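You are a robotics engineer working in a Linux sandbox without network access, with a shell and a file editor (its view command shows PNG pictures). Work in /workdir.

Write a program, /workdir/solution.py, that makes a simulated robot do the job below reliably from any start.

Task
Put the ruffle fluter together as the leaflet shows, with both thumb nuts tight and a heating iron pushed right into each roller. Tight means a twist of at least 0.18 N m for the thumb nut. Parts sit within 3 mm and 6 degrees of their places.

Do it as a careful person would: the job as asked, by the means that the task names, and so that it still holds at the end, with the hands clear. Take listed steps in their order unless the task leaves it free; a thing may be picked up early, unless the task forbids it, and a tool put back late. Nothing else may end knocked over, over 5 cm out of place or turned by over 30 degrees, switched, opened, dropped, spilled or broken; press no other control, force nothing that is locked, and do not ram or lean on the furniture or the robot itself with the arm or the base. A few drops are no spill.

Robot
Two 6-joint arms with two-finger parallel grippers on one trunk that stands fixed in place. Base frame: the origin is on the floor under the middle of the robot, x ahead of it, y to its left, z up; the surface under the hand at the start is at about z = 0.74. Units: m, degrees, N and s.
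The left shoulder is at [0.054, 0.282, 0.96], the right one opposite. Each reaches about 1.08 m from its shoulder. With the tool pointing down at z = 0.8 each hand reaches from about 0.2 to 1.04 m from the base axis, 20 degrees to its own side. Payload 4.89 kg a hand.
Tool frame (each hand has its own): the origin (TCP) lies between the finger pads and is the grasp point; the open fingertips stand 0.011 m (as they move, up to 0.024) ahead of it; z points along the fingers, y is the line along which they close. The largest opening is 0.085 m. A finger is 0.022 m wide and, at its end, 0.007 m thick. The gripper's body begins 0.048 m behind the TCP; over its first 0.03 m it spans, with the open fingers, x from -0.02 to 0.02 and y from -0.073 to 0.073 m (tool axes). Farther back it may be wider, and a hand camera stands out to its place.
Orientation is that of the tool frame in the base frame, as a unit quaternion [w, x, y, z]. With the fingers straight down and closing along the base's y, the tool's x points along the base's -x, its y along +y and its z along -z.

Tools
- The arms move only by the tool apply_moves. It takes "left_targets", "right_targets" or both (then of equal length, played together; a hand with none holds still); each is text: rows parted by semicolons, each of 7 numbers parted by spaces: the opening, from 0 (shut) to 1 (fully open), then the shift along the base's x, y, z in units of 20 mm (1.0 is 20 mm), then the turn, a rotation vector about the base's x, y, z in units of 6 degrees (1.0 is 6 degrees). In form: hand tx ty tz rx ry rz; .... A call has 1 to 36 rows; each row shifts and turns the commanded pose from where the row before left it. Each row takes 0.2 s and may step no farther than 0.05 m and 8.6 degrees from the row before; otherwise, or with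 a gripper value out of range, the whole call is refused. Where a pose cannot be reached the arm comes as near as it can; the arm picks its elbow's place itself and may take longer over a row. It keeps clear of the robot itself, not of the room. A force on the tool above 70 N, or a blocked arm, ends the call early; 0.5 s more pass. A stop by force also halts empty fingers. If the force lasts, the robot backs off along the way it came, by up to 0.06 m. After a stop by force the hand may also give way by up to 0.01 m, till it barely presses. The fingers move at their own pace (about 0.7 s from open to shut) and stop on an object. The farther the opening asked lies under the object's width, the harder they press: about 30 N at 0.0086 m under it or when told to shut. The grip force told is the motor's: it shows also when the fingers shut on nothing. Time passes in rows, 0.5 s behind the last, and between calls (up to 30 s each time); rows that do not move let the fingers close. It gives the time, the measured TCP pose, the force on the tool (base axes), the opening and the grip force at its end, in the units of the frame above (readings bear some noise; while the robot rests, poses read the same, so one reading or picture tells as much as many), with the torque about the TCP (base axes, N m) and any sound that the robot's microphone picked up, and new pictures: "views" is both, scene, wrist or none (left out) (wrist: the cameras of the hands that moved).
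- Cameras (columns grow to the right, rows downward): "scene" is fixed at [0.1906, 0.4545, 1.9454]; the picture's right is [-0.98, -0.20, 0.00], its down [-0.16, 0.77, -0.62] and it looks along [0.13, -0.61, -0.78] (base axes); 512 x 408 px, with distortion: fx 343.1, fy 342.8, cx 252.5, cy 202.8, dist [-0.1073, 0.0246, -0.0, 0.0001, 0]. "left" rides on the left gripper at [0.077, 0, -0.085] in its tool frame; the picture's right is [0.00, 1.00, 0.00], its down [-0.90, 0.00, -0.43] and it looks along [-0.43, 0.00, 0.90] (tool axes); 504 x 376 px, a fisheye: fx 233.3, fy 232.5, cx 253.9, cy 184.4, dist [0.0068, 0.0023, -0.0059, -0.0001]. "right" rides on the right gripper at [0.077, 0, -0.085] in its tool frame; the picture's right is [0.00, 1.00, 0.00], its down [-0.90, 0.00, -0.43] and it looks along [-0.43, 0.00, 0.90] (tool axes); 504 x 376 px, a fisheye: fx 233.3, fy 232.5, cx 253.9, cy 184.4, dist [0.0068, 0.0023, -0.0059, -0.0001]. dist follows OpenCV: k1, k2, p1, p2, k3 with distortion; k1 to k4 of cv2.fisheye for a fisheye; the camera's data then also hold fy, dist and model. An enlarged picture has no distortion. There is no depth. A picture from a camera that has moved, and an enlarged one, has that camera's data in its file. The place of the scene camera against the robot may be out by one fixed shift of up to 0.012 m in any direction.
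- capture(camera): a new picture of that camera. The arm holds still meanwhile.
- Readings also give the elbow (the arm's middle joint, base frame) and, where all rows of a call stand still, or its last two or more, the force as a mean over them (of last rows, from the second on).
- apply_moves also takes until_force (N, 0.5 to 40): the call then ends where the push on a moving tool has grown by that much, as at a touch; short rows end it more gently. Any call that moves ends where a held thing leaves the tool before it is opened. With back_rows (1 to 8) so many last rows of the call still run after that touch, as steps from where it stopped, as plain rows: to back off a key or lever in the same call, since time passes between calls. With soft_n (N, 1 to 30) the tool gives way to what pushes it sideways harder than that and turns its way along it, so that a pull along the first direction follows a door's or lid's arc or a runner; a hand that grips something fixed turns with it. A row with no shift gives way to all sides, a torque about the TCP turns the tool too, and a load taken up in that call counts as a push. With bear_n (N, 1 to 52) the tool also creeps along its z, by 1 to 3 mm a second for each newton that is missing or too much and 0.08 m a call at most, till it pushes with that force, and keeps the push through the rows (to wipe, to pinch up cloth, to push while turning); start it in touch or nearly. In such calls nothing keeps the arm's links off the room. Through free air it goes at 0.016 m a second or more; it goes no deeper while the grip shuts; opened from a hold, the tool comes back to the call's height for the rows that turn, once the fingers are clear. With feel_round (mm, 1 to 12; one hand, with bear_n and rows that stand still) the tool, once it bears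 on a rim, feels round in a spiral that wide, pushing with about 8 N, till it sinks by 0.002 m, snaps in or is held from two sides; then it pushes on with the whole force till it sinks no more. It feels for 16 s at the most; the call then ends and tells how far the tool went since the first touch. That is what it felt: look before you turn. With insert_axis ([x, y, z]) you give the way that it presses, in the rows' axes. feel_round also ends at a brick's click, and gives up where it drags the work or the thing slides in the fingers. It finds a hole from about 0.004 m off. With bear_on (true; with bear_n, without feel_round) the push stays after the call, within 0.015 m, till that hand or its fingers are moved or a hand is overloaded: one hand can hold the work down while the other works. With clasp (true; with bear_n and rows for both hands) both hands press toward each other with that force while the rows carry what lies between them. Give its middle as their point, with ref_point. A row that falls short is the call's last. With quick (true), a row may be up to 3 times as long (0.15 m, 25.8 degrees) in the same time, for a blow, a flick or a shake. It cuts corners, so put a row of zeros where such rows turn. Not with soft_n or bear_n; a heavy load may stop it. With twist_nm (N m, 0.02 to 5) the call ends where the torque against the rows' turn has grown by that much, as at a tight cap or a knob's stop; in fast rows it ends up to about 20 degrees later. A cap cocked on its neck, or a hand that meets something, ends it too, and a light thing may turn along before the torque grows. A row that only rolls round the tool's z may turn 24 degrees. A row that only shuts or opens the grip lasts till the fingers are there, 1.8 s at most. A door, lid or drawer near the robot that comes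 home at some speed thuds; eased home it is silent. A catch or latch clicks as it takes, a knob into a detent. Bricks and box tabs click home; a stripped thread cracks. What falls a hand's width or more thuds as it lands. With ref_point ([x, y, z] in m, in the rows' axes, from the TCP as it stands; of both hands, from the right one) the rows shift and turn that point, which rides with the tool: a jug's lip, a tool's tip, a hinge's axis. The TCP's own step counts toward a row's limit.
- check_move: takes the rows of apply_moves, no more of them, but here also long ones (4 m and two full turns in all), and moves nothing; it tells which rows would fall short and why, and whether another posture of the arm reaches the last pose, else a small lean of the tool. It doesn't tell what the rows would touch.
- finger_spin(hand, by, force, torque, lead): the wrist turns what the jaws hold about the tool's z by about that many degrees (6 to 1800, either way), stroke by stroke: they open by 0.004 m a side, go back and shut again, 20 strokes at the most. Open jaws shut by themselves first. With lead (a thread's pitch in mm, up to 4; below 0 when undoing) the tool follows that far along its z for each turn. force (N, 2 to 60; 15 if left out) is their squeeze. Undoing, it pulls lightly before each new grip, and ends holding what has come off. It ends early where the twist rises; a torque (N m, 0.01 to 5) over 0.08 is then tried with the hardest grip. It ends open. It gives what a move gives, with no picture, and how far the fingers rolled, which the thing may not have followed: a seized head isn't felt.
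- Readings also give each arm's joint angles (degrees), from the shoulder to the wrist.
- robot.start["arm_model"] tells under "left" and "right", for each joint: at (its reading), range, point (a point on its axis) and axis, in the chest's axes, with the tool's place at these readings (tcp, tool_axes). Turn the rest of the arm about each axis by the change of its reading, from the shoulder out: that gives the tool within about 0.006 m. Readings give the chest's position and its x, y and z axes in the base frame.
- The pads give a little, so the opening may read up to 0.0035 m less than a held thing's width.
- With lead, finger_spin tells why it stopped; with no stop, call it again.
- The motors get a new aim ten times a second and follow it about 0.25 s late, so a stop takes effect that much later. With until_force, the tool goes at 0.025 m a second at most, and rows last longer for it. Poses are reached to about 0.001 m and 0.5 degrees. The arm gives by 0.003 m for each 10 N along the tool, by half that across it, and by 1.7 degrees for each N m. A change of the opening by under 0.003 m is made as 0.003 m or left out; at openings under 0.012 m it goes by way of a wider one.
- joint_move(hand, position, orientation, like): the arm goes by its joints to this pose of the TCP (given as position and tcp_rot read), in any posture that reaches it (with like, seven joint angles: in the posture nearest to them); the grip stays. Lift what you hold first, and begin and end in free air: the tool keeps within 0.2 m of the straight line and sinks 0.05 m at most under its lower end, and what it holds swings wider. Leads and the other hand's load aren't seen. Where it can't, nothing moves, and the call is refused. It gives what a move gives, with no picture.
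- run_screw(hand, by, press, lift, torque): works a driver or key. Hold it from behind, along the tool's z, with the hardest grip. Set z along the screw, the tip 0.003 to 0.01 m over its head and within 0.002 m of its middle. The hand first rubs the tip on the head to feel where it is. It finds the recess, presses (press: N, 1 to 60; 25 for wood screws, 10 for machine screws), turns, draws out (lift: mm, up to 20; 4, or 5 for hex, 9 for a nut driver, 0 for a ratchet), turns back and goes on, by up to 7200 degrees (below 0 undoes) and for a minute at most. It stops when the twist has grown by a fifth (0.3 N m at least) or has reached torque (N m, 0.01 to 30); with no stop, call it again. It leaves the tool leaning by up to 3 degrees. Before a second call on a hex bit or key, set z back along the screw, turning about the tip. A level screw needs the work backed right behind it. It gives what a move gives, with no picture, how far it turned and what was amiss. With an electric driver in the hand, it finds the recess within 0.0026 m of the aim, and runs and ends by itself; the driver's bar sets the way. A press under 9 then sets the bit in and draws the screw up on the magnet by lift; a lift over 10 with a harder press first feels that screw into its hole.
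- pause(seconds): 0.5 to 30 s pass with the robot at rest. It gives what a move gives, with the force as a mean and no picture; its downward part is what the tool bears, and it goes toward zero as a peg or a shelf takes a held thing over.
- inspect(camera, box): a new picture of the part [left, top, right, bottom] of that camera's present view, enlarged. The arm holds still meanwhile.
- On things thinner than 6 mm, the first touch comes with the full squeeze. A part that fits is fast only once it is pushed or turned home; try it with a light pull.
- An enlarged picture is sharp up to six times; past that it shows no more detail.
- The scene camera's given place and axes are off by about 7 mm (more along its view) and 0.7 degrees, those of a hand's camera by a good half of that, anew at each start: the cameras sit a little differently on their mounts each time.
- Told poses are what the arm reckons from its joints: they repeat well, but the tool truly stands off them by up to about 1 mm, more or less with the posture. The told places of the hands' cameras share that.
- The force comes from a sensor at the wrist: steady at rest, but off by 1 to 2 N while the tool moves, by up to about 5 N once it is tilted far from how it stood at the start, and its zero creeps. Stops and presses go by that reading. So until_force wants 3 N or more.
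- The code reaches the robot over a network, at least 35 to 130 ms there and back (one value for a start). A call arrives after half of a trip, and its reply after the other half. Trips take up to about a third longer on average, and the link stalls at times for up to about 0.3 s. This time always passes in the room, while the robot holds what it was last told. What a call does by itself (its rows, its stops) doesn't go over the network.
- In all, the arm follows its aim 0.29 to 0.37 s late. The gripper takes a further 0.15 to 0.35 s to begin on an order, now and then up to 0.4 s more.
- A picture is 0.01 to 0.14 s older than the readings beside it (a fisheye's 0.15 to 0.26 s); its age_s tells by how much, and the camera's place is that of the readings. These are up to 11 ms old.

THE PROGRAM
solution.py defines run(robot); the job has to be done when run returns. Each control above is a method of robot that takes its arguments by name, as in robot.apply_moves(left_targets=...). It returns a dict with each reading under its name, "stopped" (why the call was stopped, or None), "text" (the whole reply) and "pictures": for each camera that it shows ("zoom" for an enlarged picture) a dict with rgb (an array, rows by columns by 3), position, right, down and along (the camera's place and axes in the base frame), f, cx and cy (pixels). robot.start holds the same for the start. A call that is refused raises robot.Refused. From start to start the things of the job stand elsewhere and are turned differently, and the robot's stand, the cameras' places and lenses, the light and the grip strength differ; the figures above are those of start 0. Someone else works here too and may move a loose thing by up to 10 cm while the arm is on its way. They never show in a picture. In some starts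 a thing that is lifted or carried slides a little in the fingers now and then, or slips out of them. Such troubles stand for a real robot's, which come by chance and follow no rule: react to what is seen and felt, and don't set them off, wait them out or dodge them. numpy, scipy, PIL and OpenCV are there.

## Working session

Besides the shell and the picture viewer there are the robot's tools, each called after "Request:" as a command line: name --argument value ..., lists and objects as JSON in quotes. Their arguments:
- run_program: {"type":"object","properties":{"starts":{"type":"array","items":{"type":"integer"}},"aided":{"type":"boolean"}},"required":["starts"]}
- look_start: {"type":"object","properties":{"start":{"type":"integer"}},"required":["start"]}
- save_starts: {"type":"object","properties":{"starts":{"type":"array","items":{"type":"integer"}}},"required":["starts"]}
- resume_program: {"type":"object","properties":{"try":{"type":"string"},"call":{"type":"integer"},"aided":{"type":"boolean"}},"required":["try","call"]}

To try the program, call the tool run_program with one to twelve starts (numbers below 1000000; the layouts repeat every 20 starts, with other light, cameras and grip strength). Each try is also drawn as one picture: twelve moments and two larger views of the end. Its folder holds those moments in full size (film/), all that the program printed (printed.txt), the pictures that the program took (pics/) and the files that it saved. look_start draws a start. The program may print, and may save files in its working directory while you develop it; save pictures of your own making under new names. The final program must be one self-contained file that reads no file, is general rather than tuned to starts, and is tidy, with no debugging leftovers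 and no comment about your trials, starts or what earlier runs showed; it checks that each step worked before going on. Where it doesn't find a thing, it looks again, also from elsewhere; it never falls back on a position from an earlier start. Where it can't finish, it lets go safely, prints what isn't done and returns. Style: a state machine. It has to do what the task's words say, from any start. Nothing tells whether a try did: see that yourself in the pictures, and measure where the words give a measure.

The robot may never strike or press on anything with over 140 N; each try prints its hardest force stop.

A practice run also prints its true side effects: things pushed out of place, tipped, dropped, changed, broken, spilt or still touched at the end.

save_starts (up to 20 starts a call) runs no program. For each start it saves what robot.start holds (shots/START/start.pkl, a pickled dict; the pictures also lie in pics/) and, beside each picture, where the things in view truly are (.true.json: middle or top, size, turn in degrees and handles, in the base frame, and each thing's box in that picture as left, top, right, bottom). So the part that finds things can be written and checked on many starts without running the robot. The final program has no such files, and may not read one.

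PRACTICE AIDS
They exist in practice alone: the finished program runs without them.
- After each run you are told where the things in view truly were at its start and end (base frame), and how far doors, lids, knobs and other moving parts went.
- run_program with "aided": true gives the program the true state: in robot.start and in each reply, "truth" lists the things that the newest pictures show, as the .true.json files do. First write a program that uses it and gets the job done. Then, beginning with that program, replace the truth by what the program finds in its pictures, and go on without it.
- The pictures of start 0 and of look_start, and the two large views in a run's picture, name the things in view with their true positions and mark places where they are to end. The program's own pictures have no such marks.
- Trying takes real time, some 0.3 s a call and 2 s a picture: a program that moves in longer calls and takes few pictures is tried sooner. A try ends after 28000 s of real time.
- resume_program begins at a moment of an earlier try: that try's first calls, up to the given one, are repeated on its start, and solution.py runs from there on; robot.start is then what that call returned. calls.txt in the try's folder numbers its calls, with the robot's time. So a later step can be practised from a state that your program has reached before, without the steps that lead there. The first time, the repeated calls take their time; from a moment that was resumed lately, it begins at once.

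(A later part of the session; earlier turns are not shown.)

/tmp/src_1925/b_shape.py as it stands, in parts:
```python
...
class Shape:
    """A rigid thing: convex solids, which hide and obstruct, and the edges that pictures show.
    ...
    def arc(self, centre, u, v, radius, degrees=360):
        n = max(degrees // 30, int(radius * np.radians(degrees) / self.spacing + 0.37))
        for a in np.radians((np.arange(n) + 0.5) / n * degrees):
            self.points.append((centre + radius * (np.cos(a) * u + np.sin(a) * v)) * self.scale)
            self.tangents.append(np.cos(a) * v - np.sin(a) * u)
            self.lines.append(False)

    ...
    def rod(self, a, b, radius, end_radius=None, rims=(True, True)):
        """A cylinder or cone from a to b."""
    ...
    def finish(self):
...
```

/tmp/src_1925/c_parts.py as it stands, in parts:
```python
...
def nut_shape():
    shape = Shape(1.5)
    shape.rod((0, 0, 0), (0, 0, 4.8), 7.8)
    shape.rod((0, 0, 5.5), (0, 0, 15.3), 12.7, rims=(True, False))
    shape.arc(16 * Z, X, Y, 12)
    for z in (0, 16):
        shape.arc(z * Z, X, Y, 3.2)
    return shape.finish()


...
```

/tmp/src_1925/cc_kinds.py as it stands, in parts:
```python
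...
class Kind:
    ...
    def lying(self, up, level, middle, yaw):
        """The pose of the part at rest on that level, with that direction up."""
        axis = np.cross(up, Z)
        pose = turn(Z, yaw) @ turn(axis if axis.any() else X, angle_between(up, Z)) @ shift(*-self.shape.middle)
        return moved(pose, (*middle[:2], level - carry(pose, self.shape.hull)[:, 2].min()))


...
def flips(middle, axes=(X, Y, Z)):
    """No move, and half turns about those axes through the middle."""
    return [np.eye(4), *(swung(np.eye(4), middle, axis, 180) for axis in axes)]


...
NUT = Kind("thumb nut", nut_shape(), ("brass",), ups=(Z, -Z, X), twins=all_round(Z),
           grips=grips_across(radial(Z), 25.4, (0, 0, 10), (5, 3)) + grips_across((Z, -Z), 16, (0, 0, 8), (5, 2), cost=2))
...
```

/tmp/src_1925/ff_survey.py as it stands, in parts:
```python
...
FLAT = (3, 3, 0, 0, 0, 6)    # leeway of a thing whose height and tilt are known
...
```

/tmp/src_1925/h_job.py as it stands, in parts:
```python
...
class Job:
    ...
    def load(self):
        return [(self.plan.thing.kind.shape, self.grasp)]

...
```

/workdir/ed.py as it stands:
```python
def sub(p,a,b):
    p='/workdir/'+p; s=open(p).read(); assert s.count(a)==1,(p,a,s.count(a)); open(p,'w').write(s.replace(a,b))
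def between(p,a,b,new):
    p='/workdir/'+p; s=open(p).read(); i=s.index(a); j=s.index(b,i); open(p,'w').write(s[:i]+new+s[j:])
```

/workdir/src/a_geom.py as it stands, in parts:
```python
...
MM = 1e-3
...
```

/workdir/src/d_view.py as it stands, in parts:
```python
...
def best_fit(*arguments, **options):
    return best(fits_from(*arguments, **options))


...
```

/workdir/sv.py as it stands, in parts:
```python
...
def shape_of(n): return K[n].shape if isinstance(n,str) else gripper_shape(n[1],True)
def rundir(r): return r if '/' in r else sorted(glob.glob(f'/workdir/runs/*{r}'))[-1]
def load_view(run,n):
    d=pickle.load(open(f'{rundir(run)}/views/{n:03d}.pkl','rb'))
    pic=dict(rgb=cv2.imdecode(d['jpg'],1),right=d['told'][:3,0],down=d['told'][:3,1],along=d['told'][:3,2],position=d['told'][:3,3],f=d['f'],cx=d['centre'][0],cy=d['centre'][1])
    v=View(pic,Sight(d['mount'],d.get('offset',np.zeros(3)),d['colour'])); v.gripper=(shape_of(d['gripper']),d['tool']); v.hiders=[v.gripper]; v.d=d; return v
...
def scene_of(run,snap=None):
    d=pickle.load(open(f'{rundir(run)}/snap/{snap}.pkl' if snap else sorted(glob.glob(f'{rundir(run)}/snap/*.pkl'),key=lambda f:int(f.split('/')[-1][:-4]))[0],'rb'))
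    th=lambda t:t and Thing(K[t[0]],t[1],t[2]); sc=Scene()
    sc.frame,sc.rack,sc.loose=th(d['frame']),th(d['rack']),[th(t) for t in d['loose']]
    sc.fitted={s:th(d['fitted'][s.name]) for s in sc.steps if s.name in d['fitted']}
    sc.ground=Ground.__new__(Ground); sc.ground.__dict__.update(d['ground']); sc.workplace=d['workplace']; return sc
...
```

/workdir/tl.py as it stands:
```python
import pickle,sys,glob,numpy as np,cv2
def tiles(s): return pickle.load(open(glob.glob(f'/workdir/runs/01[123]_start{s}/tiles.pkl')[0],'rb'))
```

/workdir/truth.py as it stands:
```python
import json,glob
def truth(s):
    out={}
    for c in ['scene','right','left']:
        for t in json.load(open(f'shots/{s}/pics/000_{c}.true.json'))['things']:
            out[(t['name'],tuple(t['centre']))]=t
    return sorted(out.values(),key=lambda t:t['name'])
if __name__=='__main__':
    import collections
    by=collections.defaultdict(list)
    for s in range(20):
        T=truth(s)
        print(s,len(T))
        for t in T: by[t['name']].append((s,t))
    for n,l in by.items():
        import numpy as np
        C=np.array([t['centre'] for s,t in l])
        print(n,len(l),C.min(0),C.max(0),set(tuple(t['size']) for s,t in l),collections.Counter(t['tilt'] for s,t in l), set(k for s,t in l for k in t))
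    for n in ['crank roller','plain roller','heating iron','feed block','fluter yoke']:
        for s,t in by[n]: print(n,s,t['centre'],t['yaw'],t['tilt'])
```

View /workdir/v/a.png

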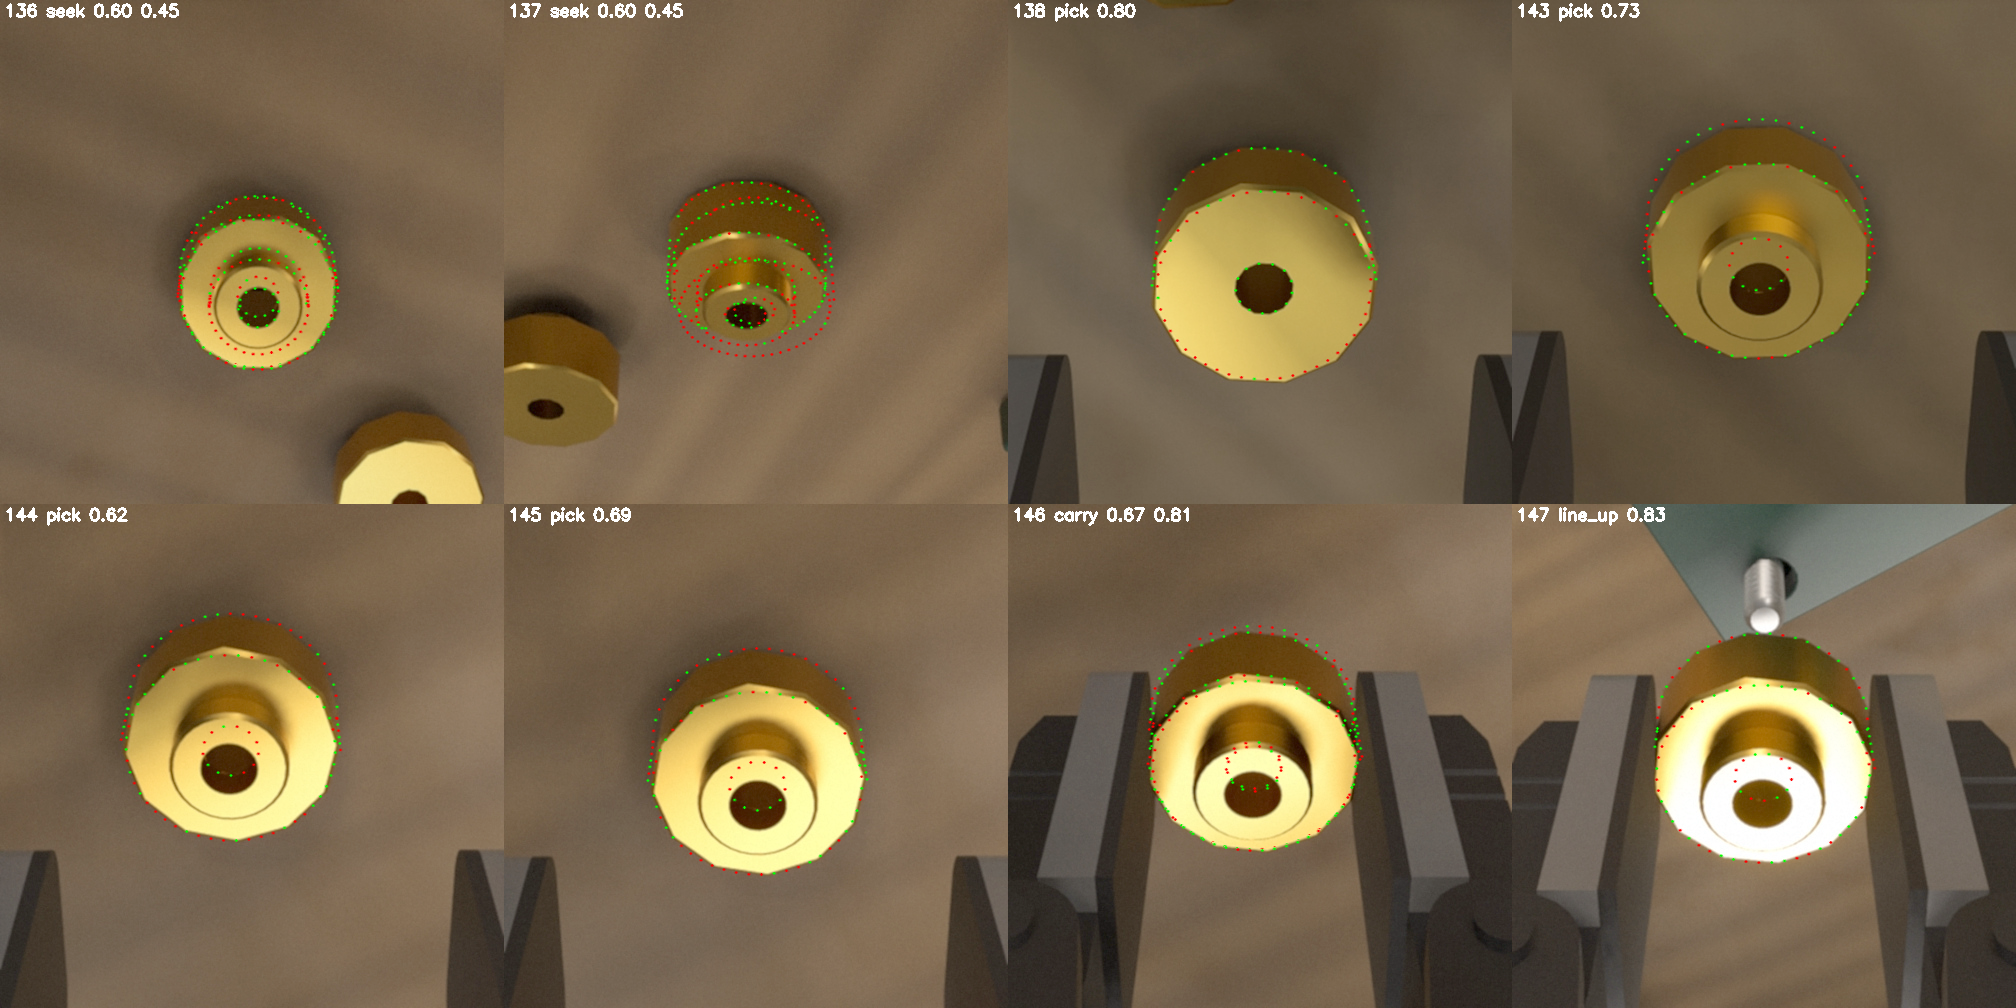

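```bash
cd /workdir; cat dev.py | head -40; cat > t38.py <<'E'
from sv import *
def nut(cr,cz,kz,R,ch,top=15.3,tr=12):
    shape = Shape(1.5)
    shape.rod((0, 0, ch), (0, 0, cz), cr)
    shape.rod((0, 0, kz), (0, 0, top), R, rims=(True, False))
    shape.arc(16 * Z, X, Y, tr)
    for z in (0, 16):
        shape.arc(z * Z, X, Y, 3.2)
    return shape.finish()
vs=[load_view('038_start126',n) for n in (136,137,143,144,145)]
lvl=scene_of('038_start126').level
start=NUT.lying(-Z,lvl,np.array([0.808,-0.0145]),0)
for cr in (6.2,6.5,6.8,7.1,7.8):
  for ch in (0,0.4):
   for kz in (5,5.5,6,6.5):
    s=nut(cr,kz-0.7,kz,12.7,ch)
    f=[best_fit([v],s,[start],FLAT,8*MM) for v in vs]
    print(cr,ch,kz,[round(x.share,2) for x in f],round(sum(x.merit for x in f)))
E
python3 t38.py
```

```text
import glob,pickle,time,sys
for _f in sorted(glob.glob('/workdir/src/*.py')): exec(compile(open(_f).read(),_f,'exec'))
from tl import tiles
from truth import truth
def draw(view,items,scale=1,gain=1.4):
    im=(255*(view.rgb[:,:,::-1]/255.)**(1/gain)).astype(np.uint8).copy()
    im=cv2.resize(im,None,fx=scale,fy=scale,interpolation=cv2.INTER_CUBIC)
    for shape,pose in items:
        m=match_edges(view,shape,pose,2); e=m.errors(pose,view.pose)
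        for p,ok in zip(view.project(carry(pose,m.points)),(np.abs(e)<1.2)&(m.weights>0.3)):
            cv2.circle(im,tuple(np.round(((p+.5)*scale-.5)*16).astype(int)),12,(0,255,0) if ok else (0,0,255),-1,cv2.LINE_AA,4)
    return im
def grid(ims,cols):
    h=max(i.shape[0] for i in ims); w=max(i.shape[1] for i in ims)
    ims=[cv2.copyMakeBorder(i,0,h-i.shape[0],0,w-i.shape[1],cv2.BORDER_CONSTANT) for i in ims]
    while len(ims)%cols: ims.append(np.zeros_like(ims[0]))
    return np.vstack([np.hstack(ims[i:i+cols]) for i in range(0,len(ims),cols)])
6.2 0 5 [0.7, 0.64, 0.67, 0.67, 0.66] 242
6.2 0 5.5 [0.67, 0.67, 0.65, 0.59, 0.6] 193
6.2 0 6 [0.65, 0.63, 0.64, 0.66, 0.62] 200
6.2 0 6.5 [0.69, 0.56, 0.61, 0.64, 0.56] 160
6.2 0.4 5 [0.68, 0.63, 0.67, 0.69, 0.7] 248
6.2 0.4 5.5 [0.63, 0.61, 0.67, 0.65, 0.64] 200
6.2 0.4 6 [0.58, 0.57, 0.63, 0.63, 0.59] 140
6.2 0.4 6.5 [0.67, 0.44, 0.61, 0.61, 0.6] 118
6.5 0 5 [0.74, 0.67, 0.82, 0.78, 0.81] 380
6.5 0 5.5 [0.75, 0.75, 0.78, 0.8, 0.81] 398
6.5 0 6 [0.78, 0.73, 0.81, 0.79, 0.79] 397
6.5 0 6.5 [0.8, 0.59, 0.7, 0.77, 0.7] 302
6.5 0.4 5 [0.68, 0.73, 0.76, 0.75, 0.71] 324
6.5 0.4 5.5 [0.77, 0.66, 0.78, 0.8, 0.81] 377
6.5 0.4 6 [0.79, 0.74, 0.79, 0.8, 0.78] 397
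6.5 0.4 6.5 [0.78, 0.62, 0.77, 0.75, 0.7] 319
6.8 0 5 [0.83, 0.81, 0.86, 0.84, 0.86] 502
6.8 0 5.5 [0.83, 0.78, 0.81, 0.81, 0.86] 461
6.8 0 6 [0.84, 0.68, 0.81, 0.83, 0.82] 428
6.8 0 6.5 [0.84, 0.54, 0.78, 0.83, 0.8] 376
6.8 0.4 5 [0.83, 0.74, 0.86, 0.88, 0.84] 481
6.8 0.4 5.5 [0.85, 0.81, 0.82, 0.81, 0.87] 475
6.8 0.4 6 [0.83, 0.68, 0.78, 0.83, 0.78] 404
6.8 0.4 6.5 [0.81, 0.57, 0.78, 0.81, 0.76] 354
7.1 0 5 [0.81, 0.83, 0.89, 0.89, 0.9] 545
7.1 0 5.5 [0.81, 0.84, 0.86, 0.81, 0.84] 492
7.1 0 6 [0.79, 0.68, 0.79, 0.84, 0.81] 414
7.1 0 6.5 [0.78, 0.69, 0.75, 0.68, 0.69] 323
7.1 0.4 5 [0.77, 0.82, 0.88, 0.82, 0.83] 481
7.1 0.4 5.5 [0.83, 0.82, 0.87, 0.85, 0.87] 513
7.1 0.4 6 [0.83, 0.72, 0.83, 0.82, 0.8] 443
7.1 0.4 6.5 [0.78, 0.61, 0.8, 0.8, 0.69] 348
7.8 0 5 [0.58, 0.56, 0.59, 0.62, 0.58] 133
7.8 0 5.5 [0.56, 0.57, 0.58, 0.57, 0.59] 109
7.8 0 6 [0.59, 0.55, 0.57, 0.54, 0.56] 94
7.8 0 6.5 [0.57, 0.48, 0.59, 0.57, 0.52] 72
7.8 0.4 5 [0.6, 0.65, 0.64, 0.63, 0.62] 196
7.8 0.4 5.5 [0.57, 0.53, 0.58, 0.58, 0.58] 102
7.8 0.4 6 [0.57, 0.52, 0.58, 0.58, 0.54] 89
7.8 0.4 6.5 [0.59, 0.49, 0.55, 0.56, 0.51] 62
```

```bash
cd /workdir; cat > t38.py <<'E'
from sv import *
import re
def nut(cr,cz,kz,R,ch,top=15.3,tr=12):
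    shape = Shape(1.5)
    shape.rod((0, 0, ch), (0, 0, cz), cr)
    shape.rod((0, 0, kz), (0, 0, top), R, rims=(True, False))
    shape.arc(16 * Z, X, Y, tr)
    for z in (0, 16):
        shape.arc(z * Z, X, Y, 3.2)
    return shape.finish()
vs=[load_view('038_start126',n) for n in (136,137,143,144,145)]
lvl=scene_of('038_start126').level
start=NUT.lying(-Z,lvl,np.array([0.808,-0.0145]),0)
ups=[]
for run in ('035_start86','035_start87','035_start90','035_start92','035_start95','038_start121','038_start127'):
    for f in sorted(glob.glob(rundir(run)+'/views/*.pkl'))[60:]:
        d=pickle.load(open(f,'rb'))
        if d['state'] in('pick','check') and any(x[0]=='thumb nut' for x in d['fits']):
            v=load_view(run,int(f[-7:-4])); x=[x for x in d['fits'] if x[0]=='thumb nut'][0]
            v.hiders=[(shape_of(a),b) for a,b in x[4]]; ups.append((v,x[1],d['state']))
print(len(ups))
for cr,kz,R,ch in [(7.8,5.5,12.7,0)]+[(cr,kz,R,0.2) for cr in (6.9,7.0,7.1) for kz in (4.6,5,5.4) for R in (12.7,)]+[(7,5,12.6,0.2),(7,5,12.8,0.2)]:
    s=nut(cr,min(kz-0.01,4.8),kz,R,ch)
    f=[best_fit([v],s,[start],FLAT,8*MM) for v in vs]
    wrong=[best_fit([v],s,[start@flips(s.middle)[1]],FLAT,8*MM) for v in vs]
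    g=[best_fit([v],s,[p],FLAT if st=='pick' else (1,1,3,3,3,3),0) for v,p,st in ups]
    print(cr,kz,R,[round(x.share,2) for x in f],[round(x.merit-y.merit) for x,y in zip(f,wrong)],round(sum(x.merit for x in f)),'up',[(k,round(np.mean([x.share for x,u in zip(g,ups) if u[2]==k]),3)) for k in('pick','check')])
E
python3 t38.py
```

```text
36
7.8 5.5 12.7 [0.56, 0.57, 0.58, 0.57, 0.59] [-31, -8, -7, -23, -28] 109 up [('pick', np.float64(0.83)), ('check', np.float64(0.871))]
6.9 4.6 12.7 [0.86, 0.72, 0.86, 0.88, 0.85] [60, 57, 77, 71, 53] 497 up [('pick', np.float64(0.801)), ('check', np.float64(0.748))]
6.9 5 12.7 [0.82, 0.79, 0.86, 0.88, 0.83] [50, 65, 75, 60, 59] 504 up [('pick', np.float64(0.822)), ('check', np.float64(0.794))]
6.9 5.4 12.7 [0.84, 0.83, 0.88, 0.86, 0.84] [51, 68, 73, 50, 41] 515 up [('pick', np.float64(0.824)), ('check', np.float64(0.883))]
7.0 4.6 12.7 [0.83, 0.77, 0.88, 0.86, 0.83] [51, 72, 82, 64, 48] 497 up [('pick', np.float64(0.801)), ('check', np.float64(0.748))]
7.0 5 12.7 [0.77, 0.77, 0.88, 0.87, 0.88] [32, 51, 79, 58, 74] 495 up [('pick', np.float64(0.822)), ('check', np.float64(0.794))]
7.0 5.4 12.7 [0.8, 0.87, 0.86, 0.85, 0.84] [40, 74, 69, 46, 43] 505 up [('pick', np.float64(0.824)), ('check', np.float64(0.883))]
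7.1 4.6 12.7 [0.78, 0.77, 0.84, 0.83, 0.79] [37, 74, 70, 55, 35] 451 up [('pick', np.float64(0.801)), ('check', np.float64(0.75))]
7.1 5 12.7 [0.8, 0.81, 0.87, 0.82, 0.88] [43, 81, 78, 45, 75] 506 up [('pick', np.float64(0.822)), ('check', np.float64(0.8))]
7.1 5.4 12.7 [0.83, 0.87, 0.88, 0.84, 0.82] [48, 75, 75, 43, 36] 512 up [('pick', np.float64(0.824)), ('check', np.float64(0.877))]
7 5 12.6 [0.82, 0.77, 0.86, 0.84, 0.86] [42, 44, 65, 40, 64] 500 up [('pick', np.float64(0.824)), ('check', np.float64(0.817))]
7 5 12.8 [0.75, 0.79, 0.92, 0.88, 0.89] [29, 79, 87, 55, 66] 499 up [('pick', np.float64(0.81)), ('check', np.float64(0.766))]
```

```bash
cd /workdir; python3 - <<'E'
from ed import *
sub('src/c_parts.py','''    shape.rod((0, 0, 0), (0, 0, 4.8), 7.8)
    shape.rod((0, 0, 5.5), (0, 0, 15.3), 12.7, rims=(True, False))''','''    shape.rod((0, 0, 0.2), (0, 0, 4.8), 7)
    shape.rod((0, 0, 5.4), (0, 0, 15.3), 12.7, rims=(True, False))''')
E
for r in 125 130; do grep -n "DROP\|SEEK\|SURVEY\|examine\|true\|!!!" runs/038_start$r/log.txt | cut -c1-170 | tail -42 | head -24; done; cat t18.py; cat drops.py | head -30
```

```text
248:SURVEY call 354 view 81 t 709.7 
249:   examine 95 heating iron [0.671, -0.302, 0.775] 0.67 -> heating iron [0.671, -0.303, 0.775] [-0.01, -0.0, 1.0] 0.69
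250:   examine 97 heating iron [0.626, -0.303, 0.775] 0.6 -> heating iron [0.626, -0.303, 0.775] [-0.01, 0.01, 1.0] 0.62
251:   examine 99 half bearing [0.412, -0.033, 0.749] 0.68 -> half bearing [0.412, -0.033, 0.749] [-0.0, 0.0, -1.0] 0.89
252:   examine 106 plain roller [0.684, -0.059, 0.767] 0.5 -> plain roller [0.669, -0.063, 0.768] [-0.02, -0.0, 1.0] 0.15
269:   !!! Trouble no plain roller is to be seen
271:SURVEY call 431 view 106 t 887.8 
272:   examine 120 plain roller [0.648, -0.079, 0.77] 0.47 -> plain roller [0.63, -0.075, 0.781] [-0.12, -0.01, 0.99] 0.35
273:   examine 122 heating iron [0.671, -0.303, 0.775] 0.65 -> heating iron [0.671, -0.303, 0.775] [-0.01, 0.0, 1.0] 0.68
274:   examine 124 heating iron [0.626, -0.304, 0.775] 0.55 -> heating iron [0.627, -0.303, 0.775] [-0.01, 0.01, 1.0] 0.62
275:   examine 131 plain roller [0.65, -0.079, 0.767] 0.44 -> plain roller [0.627, -0.076, 0.799] [0.06, -0.03, 1.0] 0.36
276:   examine 133 plain roller [0.7, -0.056, 0.755] 0.43 -> plain roller [0.666, -0.061, 0.789] [0.03, -0.02, 1.0] 0.22
293:   !!! Trouble no plain roller is to be seen
295:SURVEY call 515 view 133 t 1107.4 
296:   examine 147 heating iron [0.671, -0.302, 0.775] 0.63 -> heating iron [0.671, -0.303, 0.775] [-0.01, 0.0, 1.0] 0.68
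297:   examine 149 heating iron [0.626, -0.303, 0.775] 0.62 -> heating iron [0.626, -0.303, 0.775] [-0.01, 0.01, 1.0] 0.63
314:   !!! Trouble no plain roller is to be seen
316:SURVEY call 581 view 154 t 1248.8 
317:   examine 168 heating iron [0.817, 0.087, 0.775] 0.66 -> heating iron [0.832, 0.079, 0.749] [-0.02, -0.0, 1.0] 0.26
318:   examine 170 heating iron [0.671, -0.302, 0.775] 0.66 -> heating iron [0.671, -0.303, 0.775] [-0.01, 0.01, 1.0] 0.67
319:   examine 172 heating iron [0.626, -0.303, 0.775] 0.59 -> heating iron [0.626, -0.303, 0.775] [-0.01, 0.0, 1.0] 0.62
320:   examine 174 half bearing [0.412, -0.033, 0.749] 0.69 -> half bearing [0.412, -0.033, 0.749] [0.0, 0.0, -1.0] 0.89
321:   examine 181 plain roller [0.683, -0.057, 0.767] 0.45 -> plain roller [0.668, -0.062, 0.772] [-0.07, 0.01, 1.0] 0.17
338:   !!! Trouble no plain roller is to be seen
585:   DROP heating iron at [-146.0, 4.0, 170.0]
586:   !!! Trouble dropped on purpose
589:SEEK call 763 view 144 t 1816.0 
590:   examine 154 heating iron [0.945, -0.244, 0.759] 0.53 -> heating iron [0.949, -0.242, 0.758] [-0.25, -0.0, 0.97] 0.16
591:   true heating iron [0.664, 0.049, 0.872] -88.0 14
592:   true heating iron [0.65, 0.064, 0.789] -90.0 17
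593:SURVEY call 794 view 154 t 1897.3 
594:   examine 173 heating iron [1.084, 0.521, 0.747] 0.43 -> heating iron [1.085, 0.505, 0.744] [0.01, 0.0, 1.0] 0.13
601:   !!! Trouble no heating iron is to be seen
603:SURVEY call 852 view 173 t 2012.9 
604:   examine 187 heating iron [0.944, -0.22, 0.774] 0.52 -> heating iron [0.958, -0.221, 0.749] [0.03, -0.0, 1.0] 0.03
605:   examine 194 heating iron [0.637, 0.207, 0.747] 0.6 -> heating iron [0.649, 0.2, 0.792] [-0.03, -0.0, 1.0] 0.23
606:   examine 196 heating iron [0.895, -0.057, 0.747] 0.49 -> heating iron [0.888, -0.047, 0.751] [-0.04, 0.0, 1.0] 0.21
607:   examine 198 heating iron [0.883, -0.05, 0.759] 0.48 -> heating iron [0.892, -0.078, 0.75] [-0.05, -0.01, 1.0] 0.25
608:   examine 200 heating iron [0.627, -0.052, 0.759] 0.43 -> heating iron [0.624, -0.051, 0.76] [-0.05, 0.0, 1.0] 0.27
615:   !!! Trouble no heating iron is to be seen
617:SURVEY call 936 view 200 t 2212.1 
618:   examine 219 heating iron [0.977, -0.265, 0.747] 0.5 -> heating iron [0.952, -0.237, 0.76] [0.28, 0.0, 0.96] -0.03
625:   !!! Trouble no heating iron is to be seen
627:SURVEY call 995 view 219 t 2339.5 
628:   examine 233 heating iron [1.064, 0.499, 0.774] 0.45 -> heating iron [1.085, 0.472, 0.744] [-0.12, 0.0, 0.99] 0.18
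629:   examine 240 heating iron [0.981, -0.268, 0.747] 0.47 -> heating iron [0.958, -0.237, 0.753] [-0.08, 0.0, 1.0] 0.17
630:   examine 242 heating iron [0.889, 0.133, 0.747] 0.45 -> heating iron [0.885, 0.128, 0.75] [-0.1, 0.01, 1.0] 0.26
631:   examine 244 heating iron [1.075, 0.504, 0.759] 0.43 -> heating iron [1.088, 0.501, 0.739] [0.1, -0.0, 1.0] 0.14
from t13 import *
def why(run,snap,kind,idx=0):
    sc,h,pl=setup(run,snap)
    t=[t for t in sc.loose if t.kind is kind][idx]; print(run,kind.name,'in F',np.round(carry(inverse(sc.frame.pose),t.middle)/MM,1),'yaw',round(heading(sc.in_fluter(t)[:3,0])))
    rows=[]
    for g in kind.grips:
        tool=t.pose@g.tool; tilt=angle_between(-Z,tool[:3,2])
        if tilt<62:
            for a in h.arms:
                way=[tool@shift(z=-b) for b in(0,HOVER/2,HOVER)]+[moved(tool,u*Z) for u in(.02,.045,.09)]
                sl=min(a.slack(p) for p in way)
                bodies=[b for p in way[:3] for b in a.bodies(p,g.width+7*MM)]+[b for p in way[3:] for b in a.bodies(p,g.width)]
                gr=min(sc.ground.clearance(carry(p,s.ribs)) for s,p in bodies)
                oth=min((min(separation(s,p,*o.body,0.02) for s,p in bodies),o.kind.name) for o in sc.things(t))
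                rows.append((round(min(sl/2,gr,oth[0])/MM,1),a.side,round(tilt),round(heading(tool[:3,2])),round(g.width/MM),'slack',round(sl/MM),'ground',round(gr/MM,1),oth[1],round(oth[0]/MM,1)))
    for r in sorted(rows,reverse=True)[:6]: print('  ',*r)
    return sc
if __name__=='__main__':
    a=why('023_start117',506,HALF); b=why('023_start113',int(sys.argv[1]),IRON)
    cv2.imwrite('v/a.png',np.hstack([ground_picture(a,3)[:,100:650],ground_picture(b,3)[:,100:650]]))
import sys,glob,re
for d in sorted(sum([glob.glob(f'runs/{p}*') for p in sys.argv[1:]],[])):
    try: L=open(d+'/log.txt').read().split('\n')
    except: continue
    for i,l in enumerate(L):
        if 'DROP' in l or 'left the tool' in l and '!!!' in l:
            out=[]; views=0
            for m in L[i+1:]:
                if m.startswith('SEEK'): out.append('v'+m.split()[4])
                if m.startswith('SURVEY'): out.append('SURVEY')
                if 'last loose' in m: out.append(m[14:])
                if m.startswith('CHOOSE'): break
            print(d[5:],l.strip()[:45] if 'DROP' in l else 'slip','|',' '.join(out).replace(', ',' '))
```

```bash
cd /workdir; grep -n "DROP" -A8 runs/038_start125/log.txt | cut -c1-170 | tail -12; python3 sv.py 038_start125 125:73-77 130:144-148 -c 5 -p -s 0.8 2>&1 | tail -3
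```

```text
240:   DROP plain roller at [-0.0, -0.0, 132.0]
241-   !!! Trouble dropped on purpose
242-   opening 19.9 grasp vs nominal (tool axes) [-0.6, 0.0, 0.1] [0.0, -0.0, -0.0]
243-RECOVER call 321 view 71 t 640.8 
244-SEEK call 324 view 71 t 645.1 
245-   examine 81 plain roller [0.683, -0.057, 0.767] 0.43 -> plain roller [0.667, -0.066, 0.777] [-0.05, -0.01, 1.0] 0.18
246-   true plain roller [0.605, -0.089, 0.837] -99.0 37
247-   last loose thumb nut [0.4849, 0.0899, 0.7489] up [-0.01, 0.01, 1.0] q 0.82
248-SURVEY call 354 view 81 t 709.7 
```

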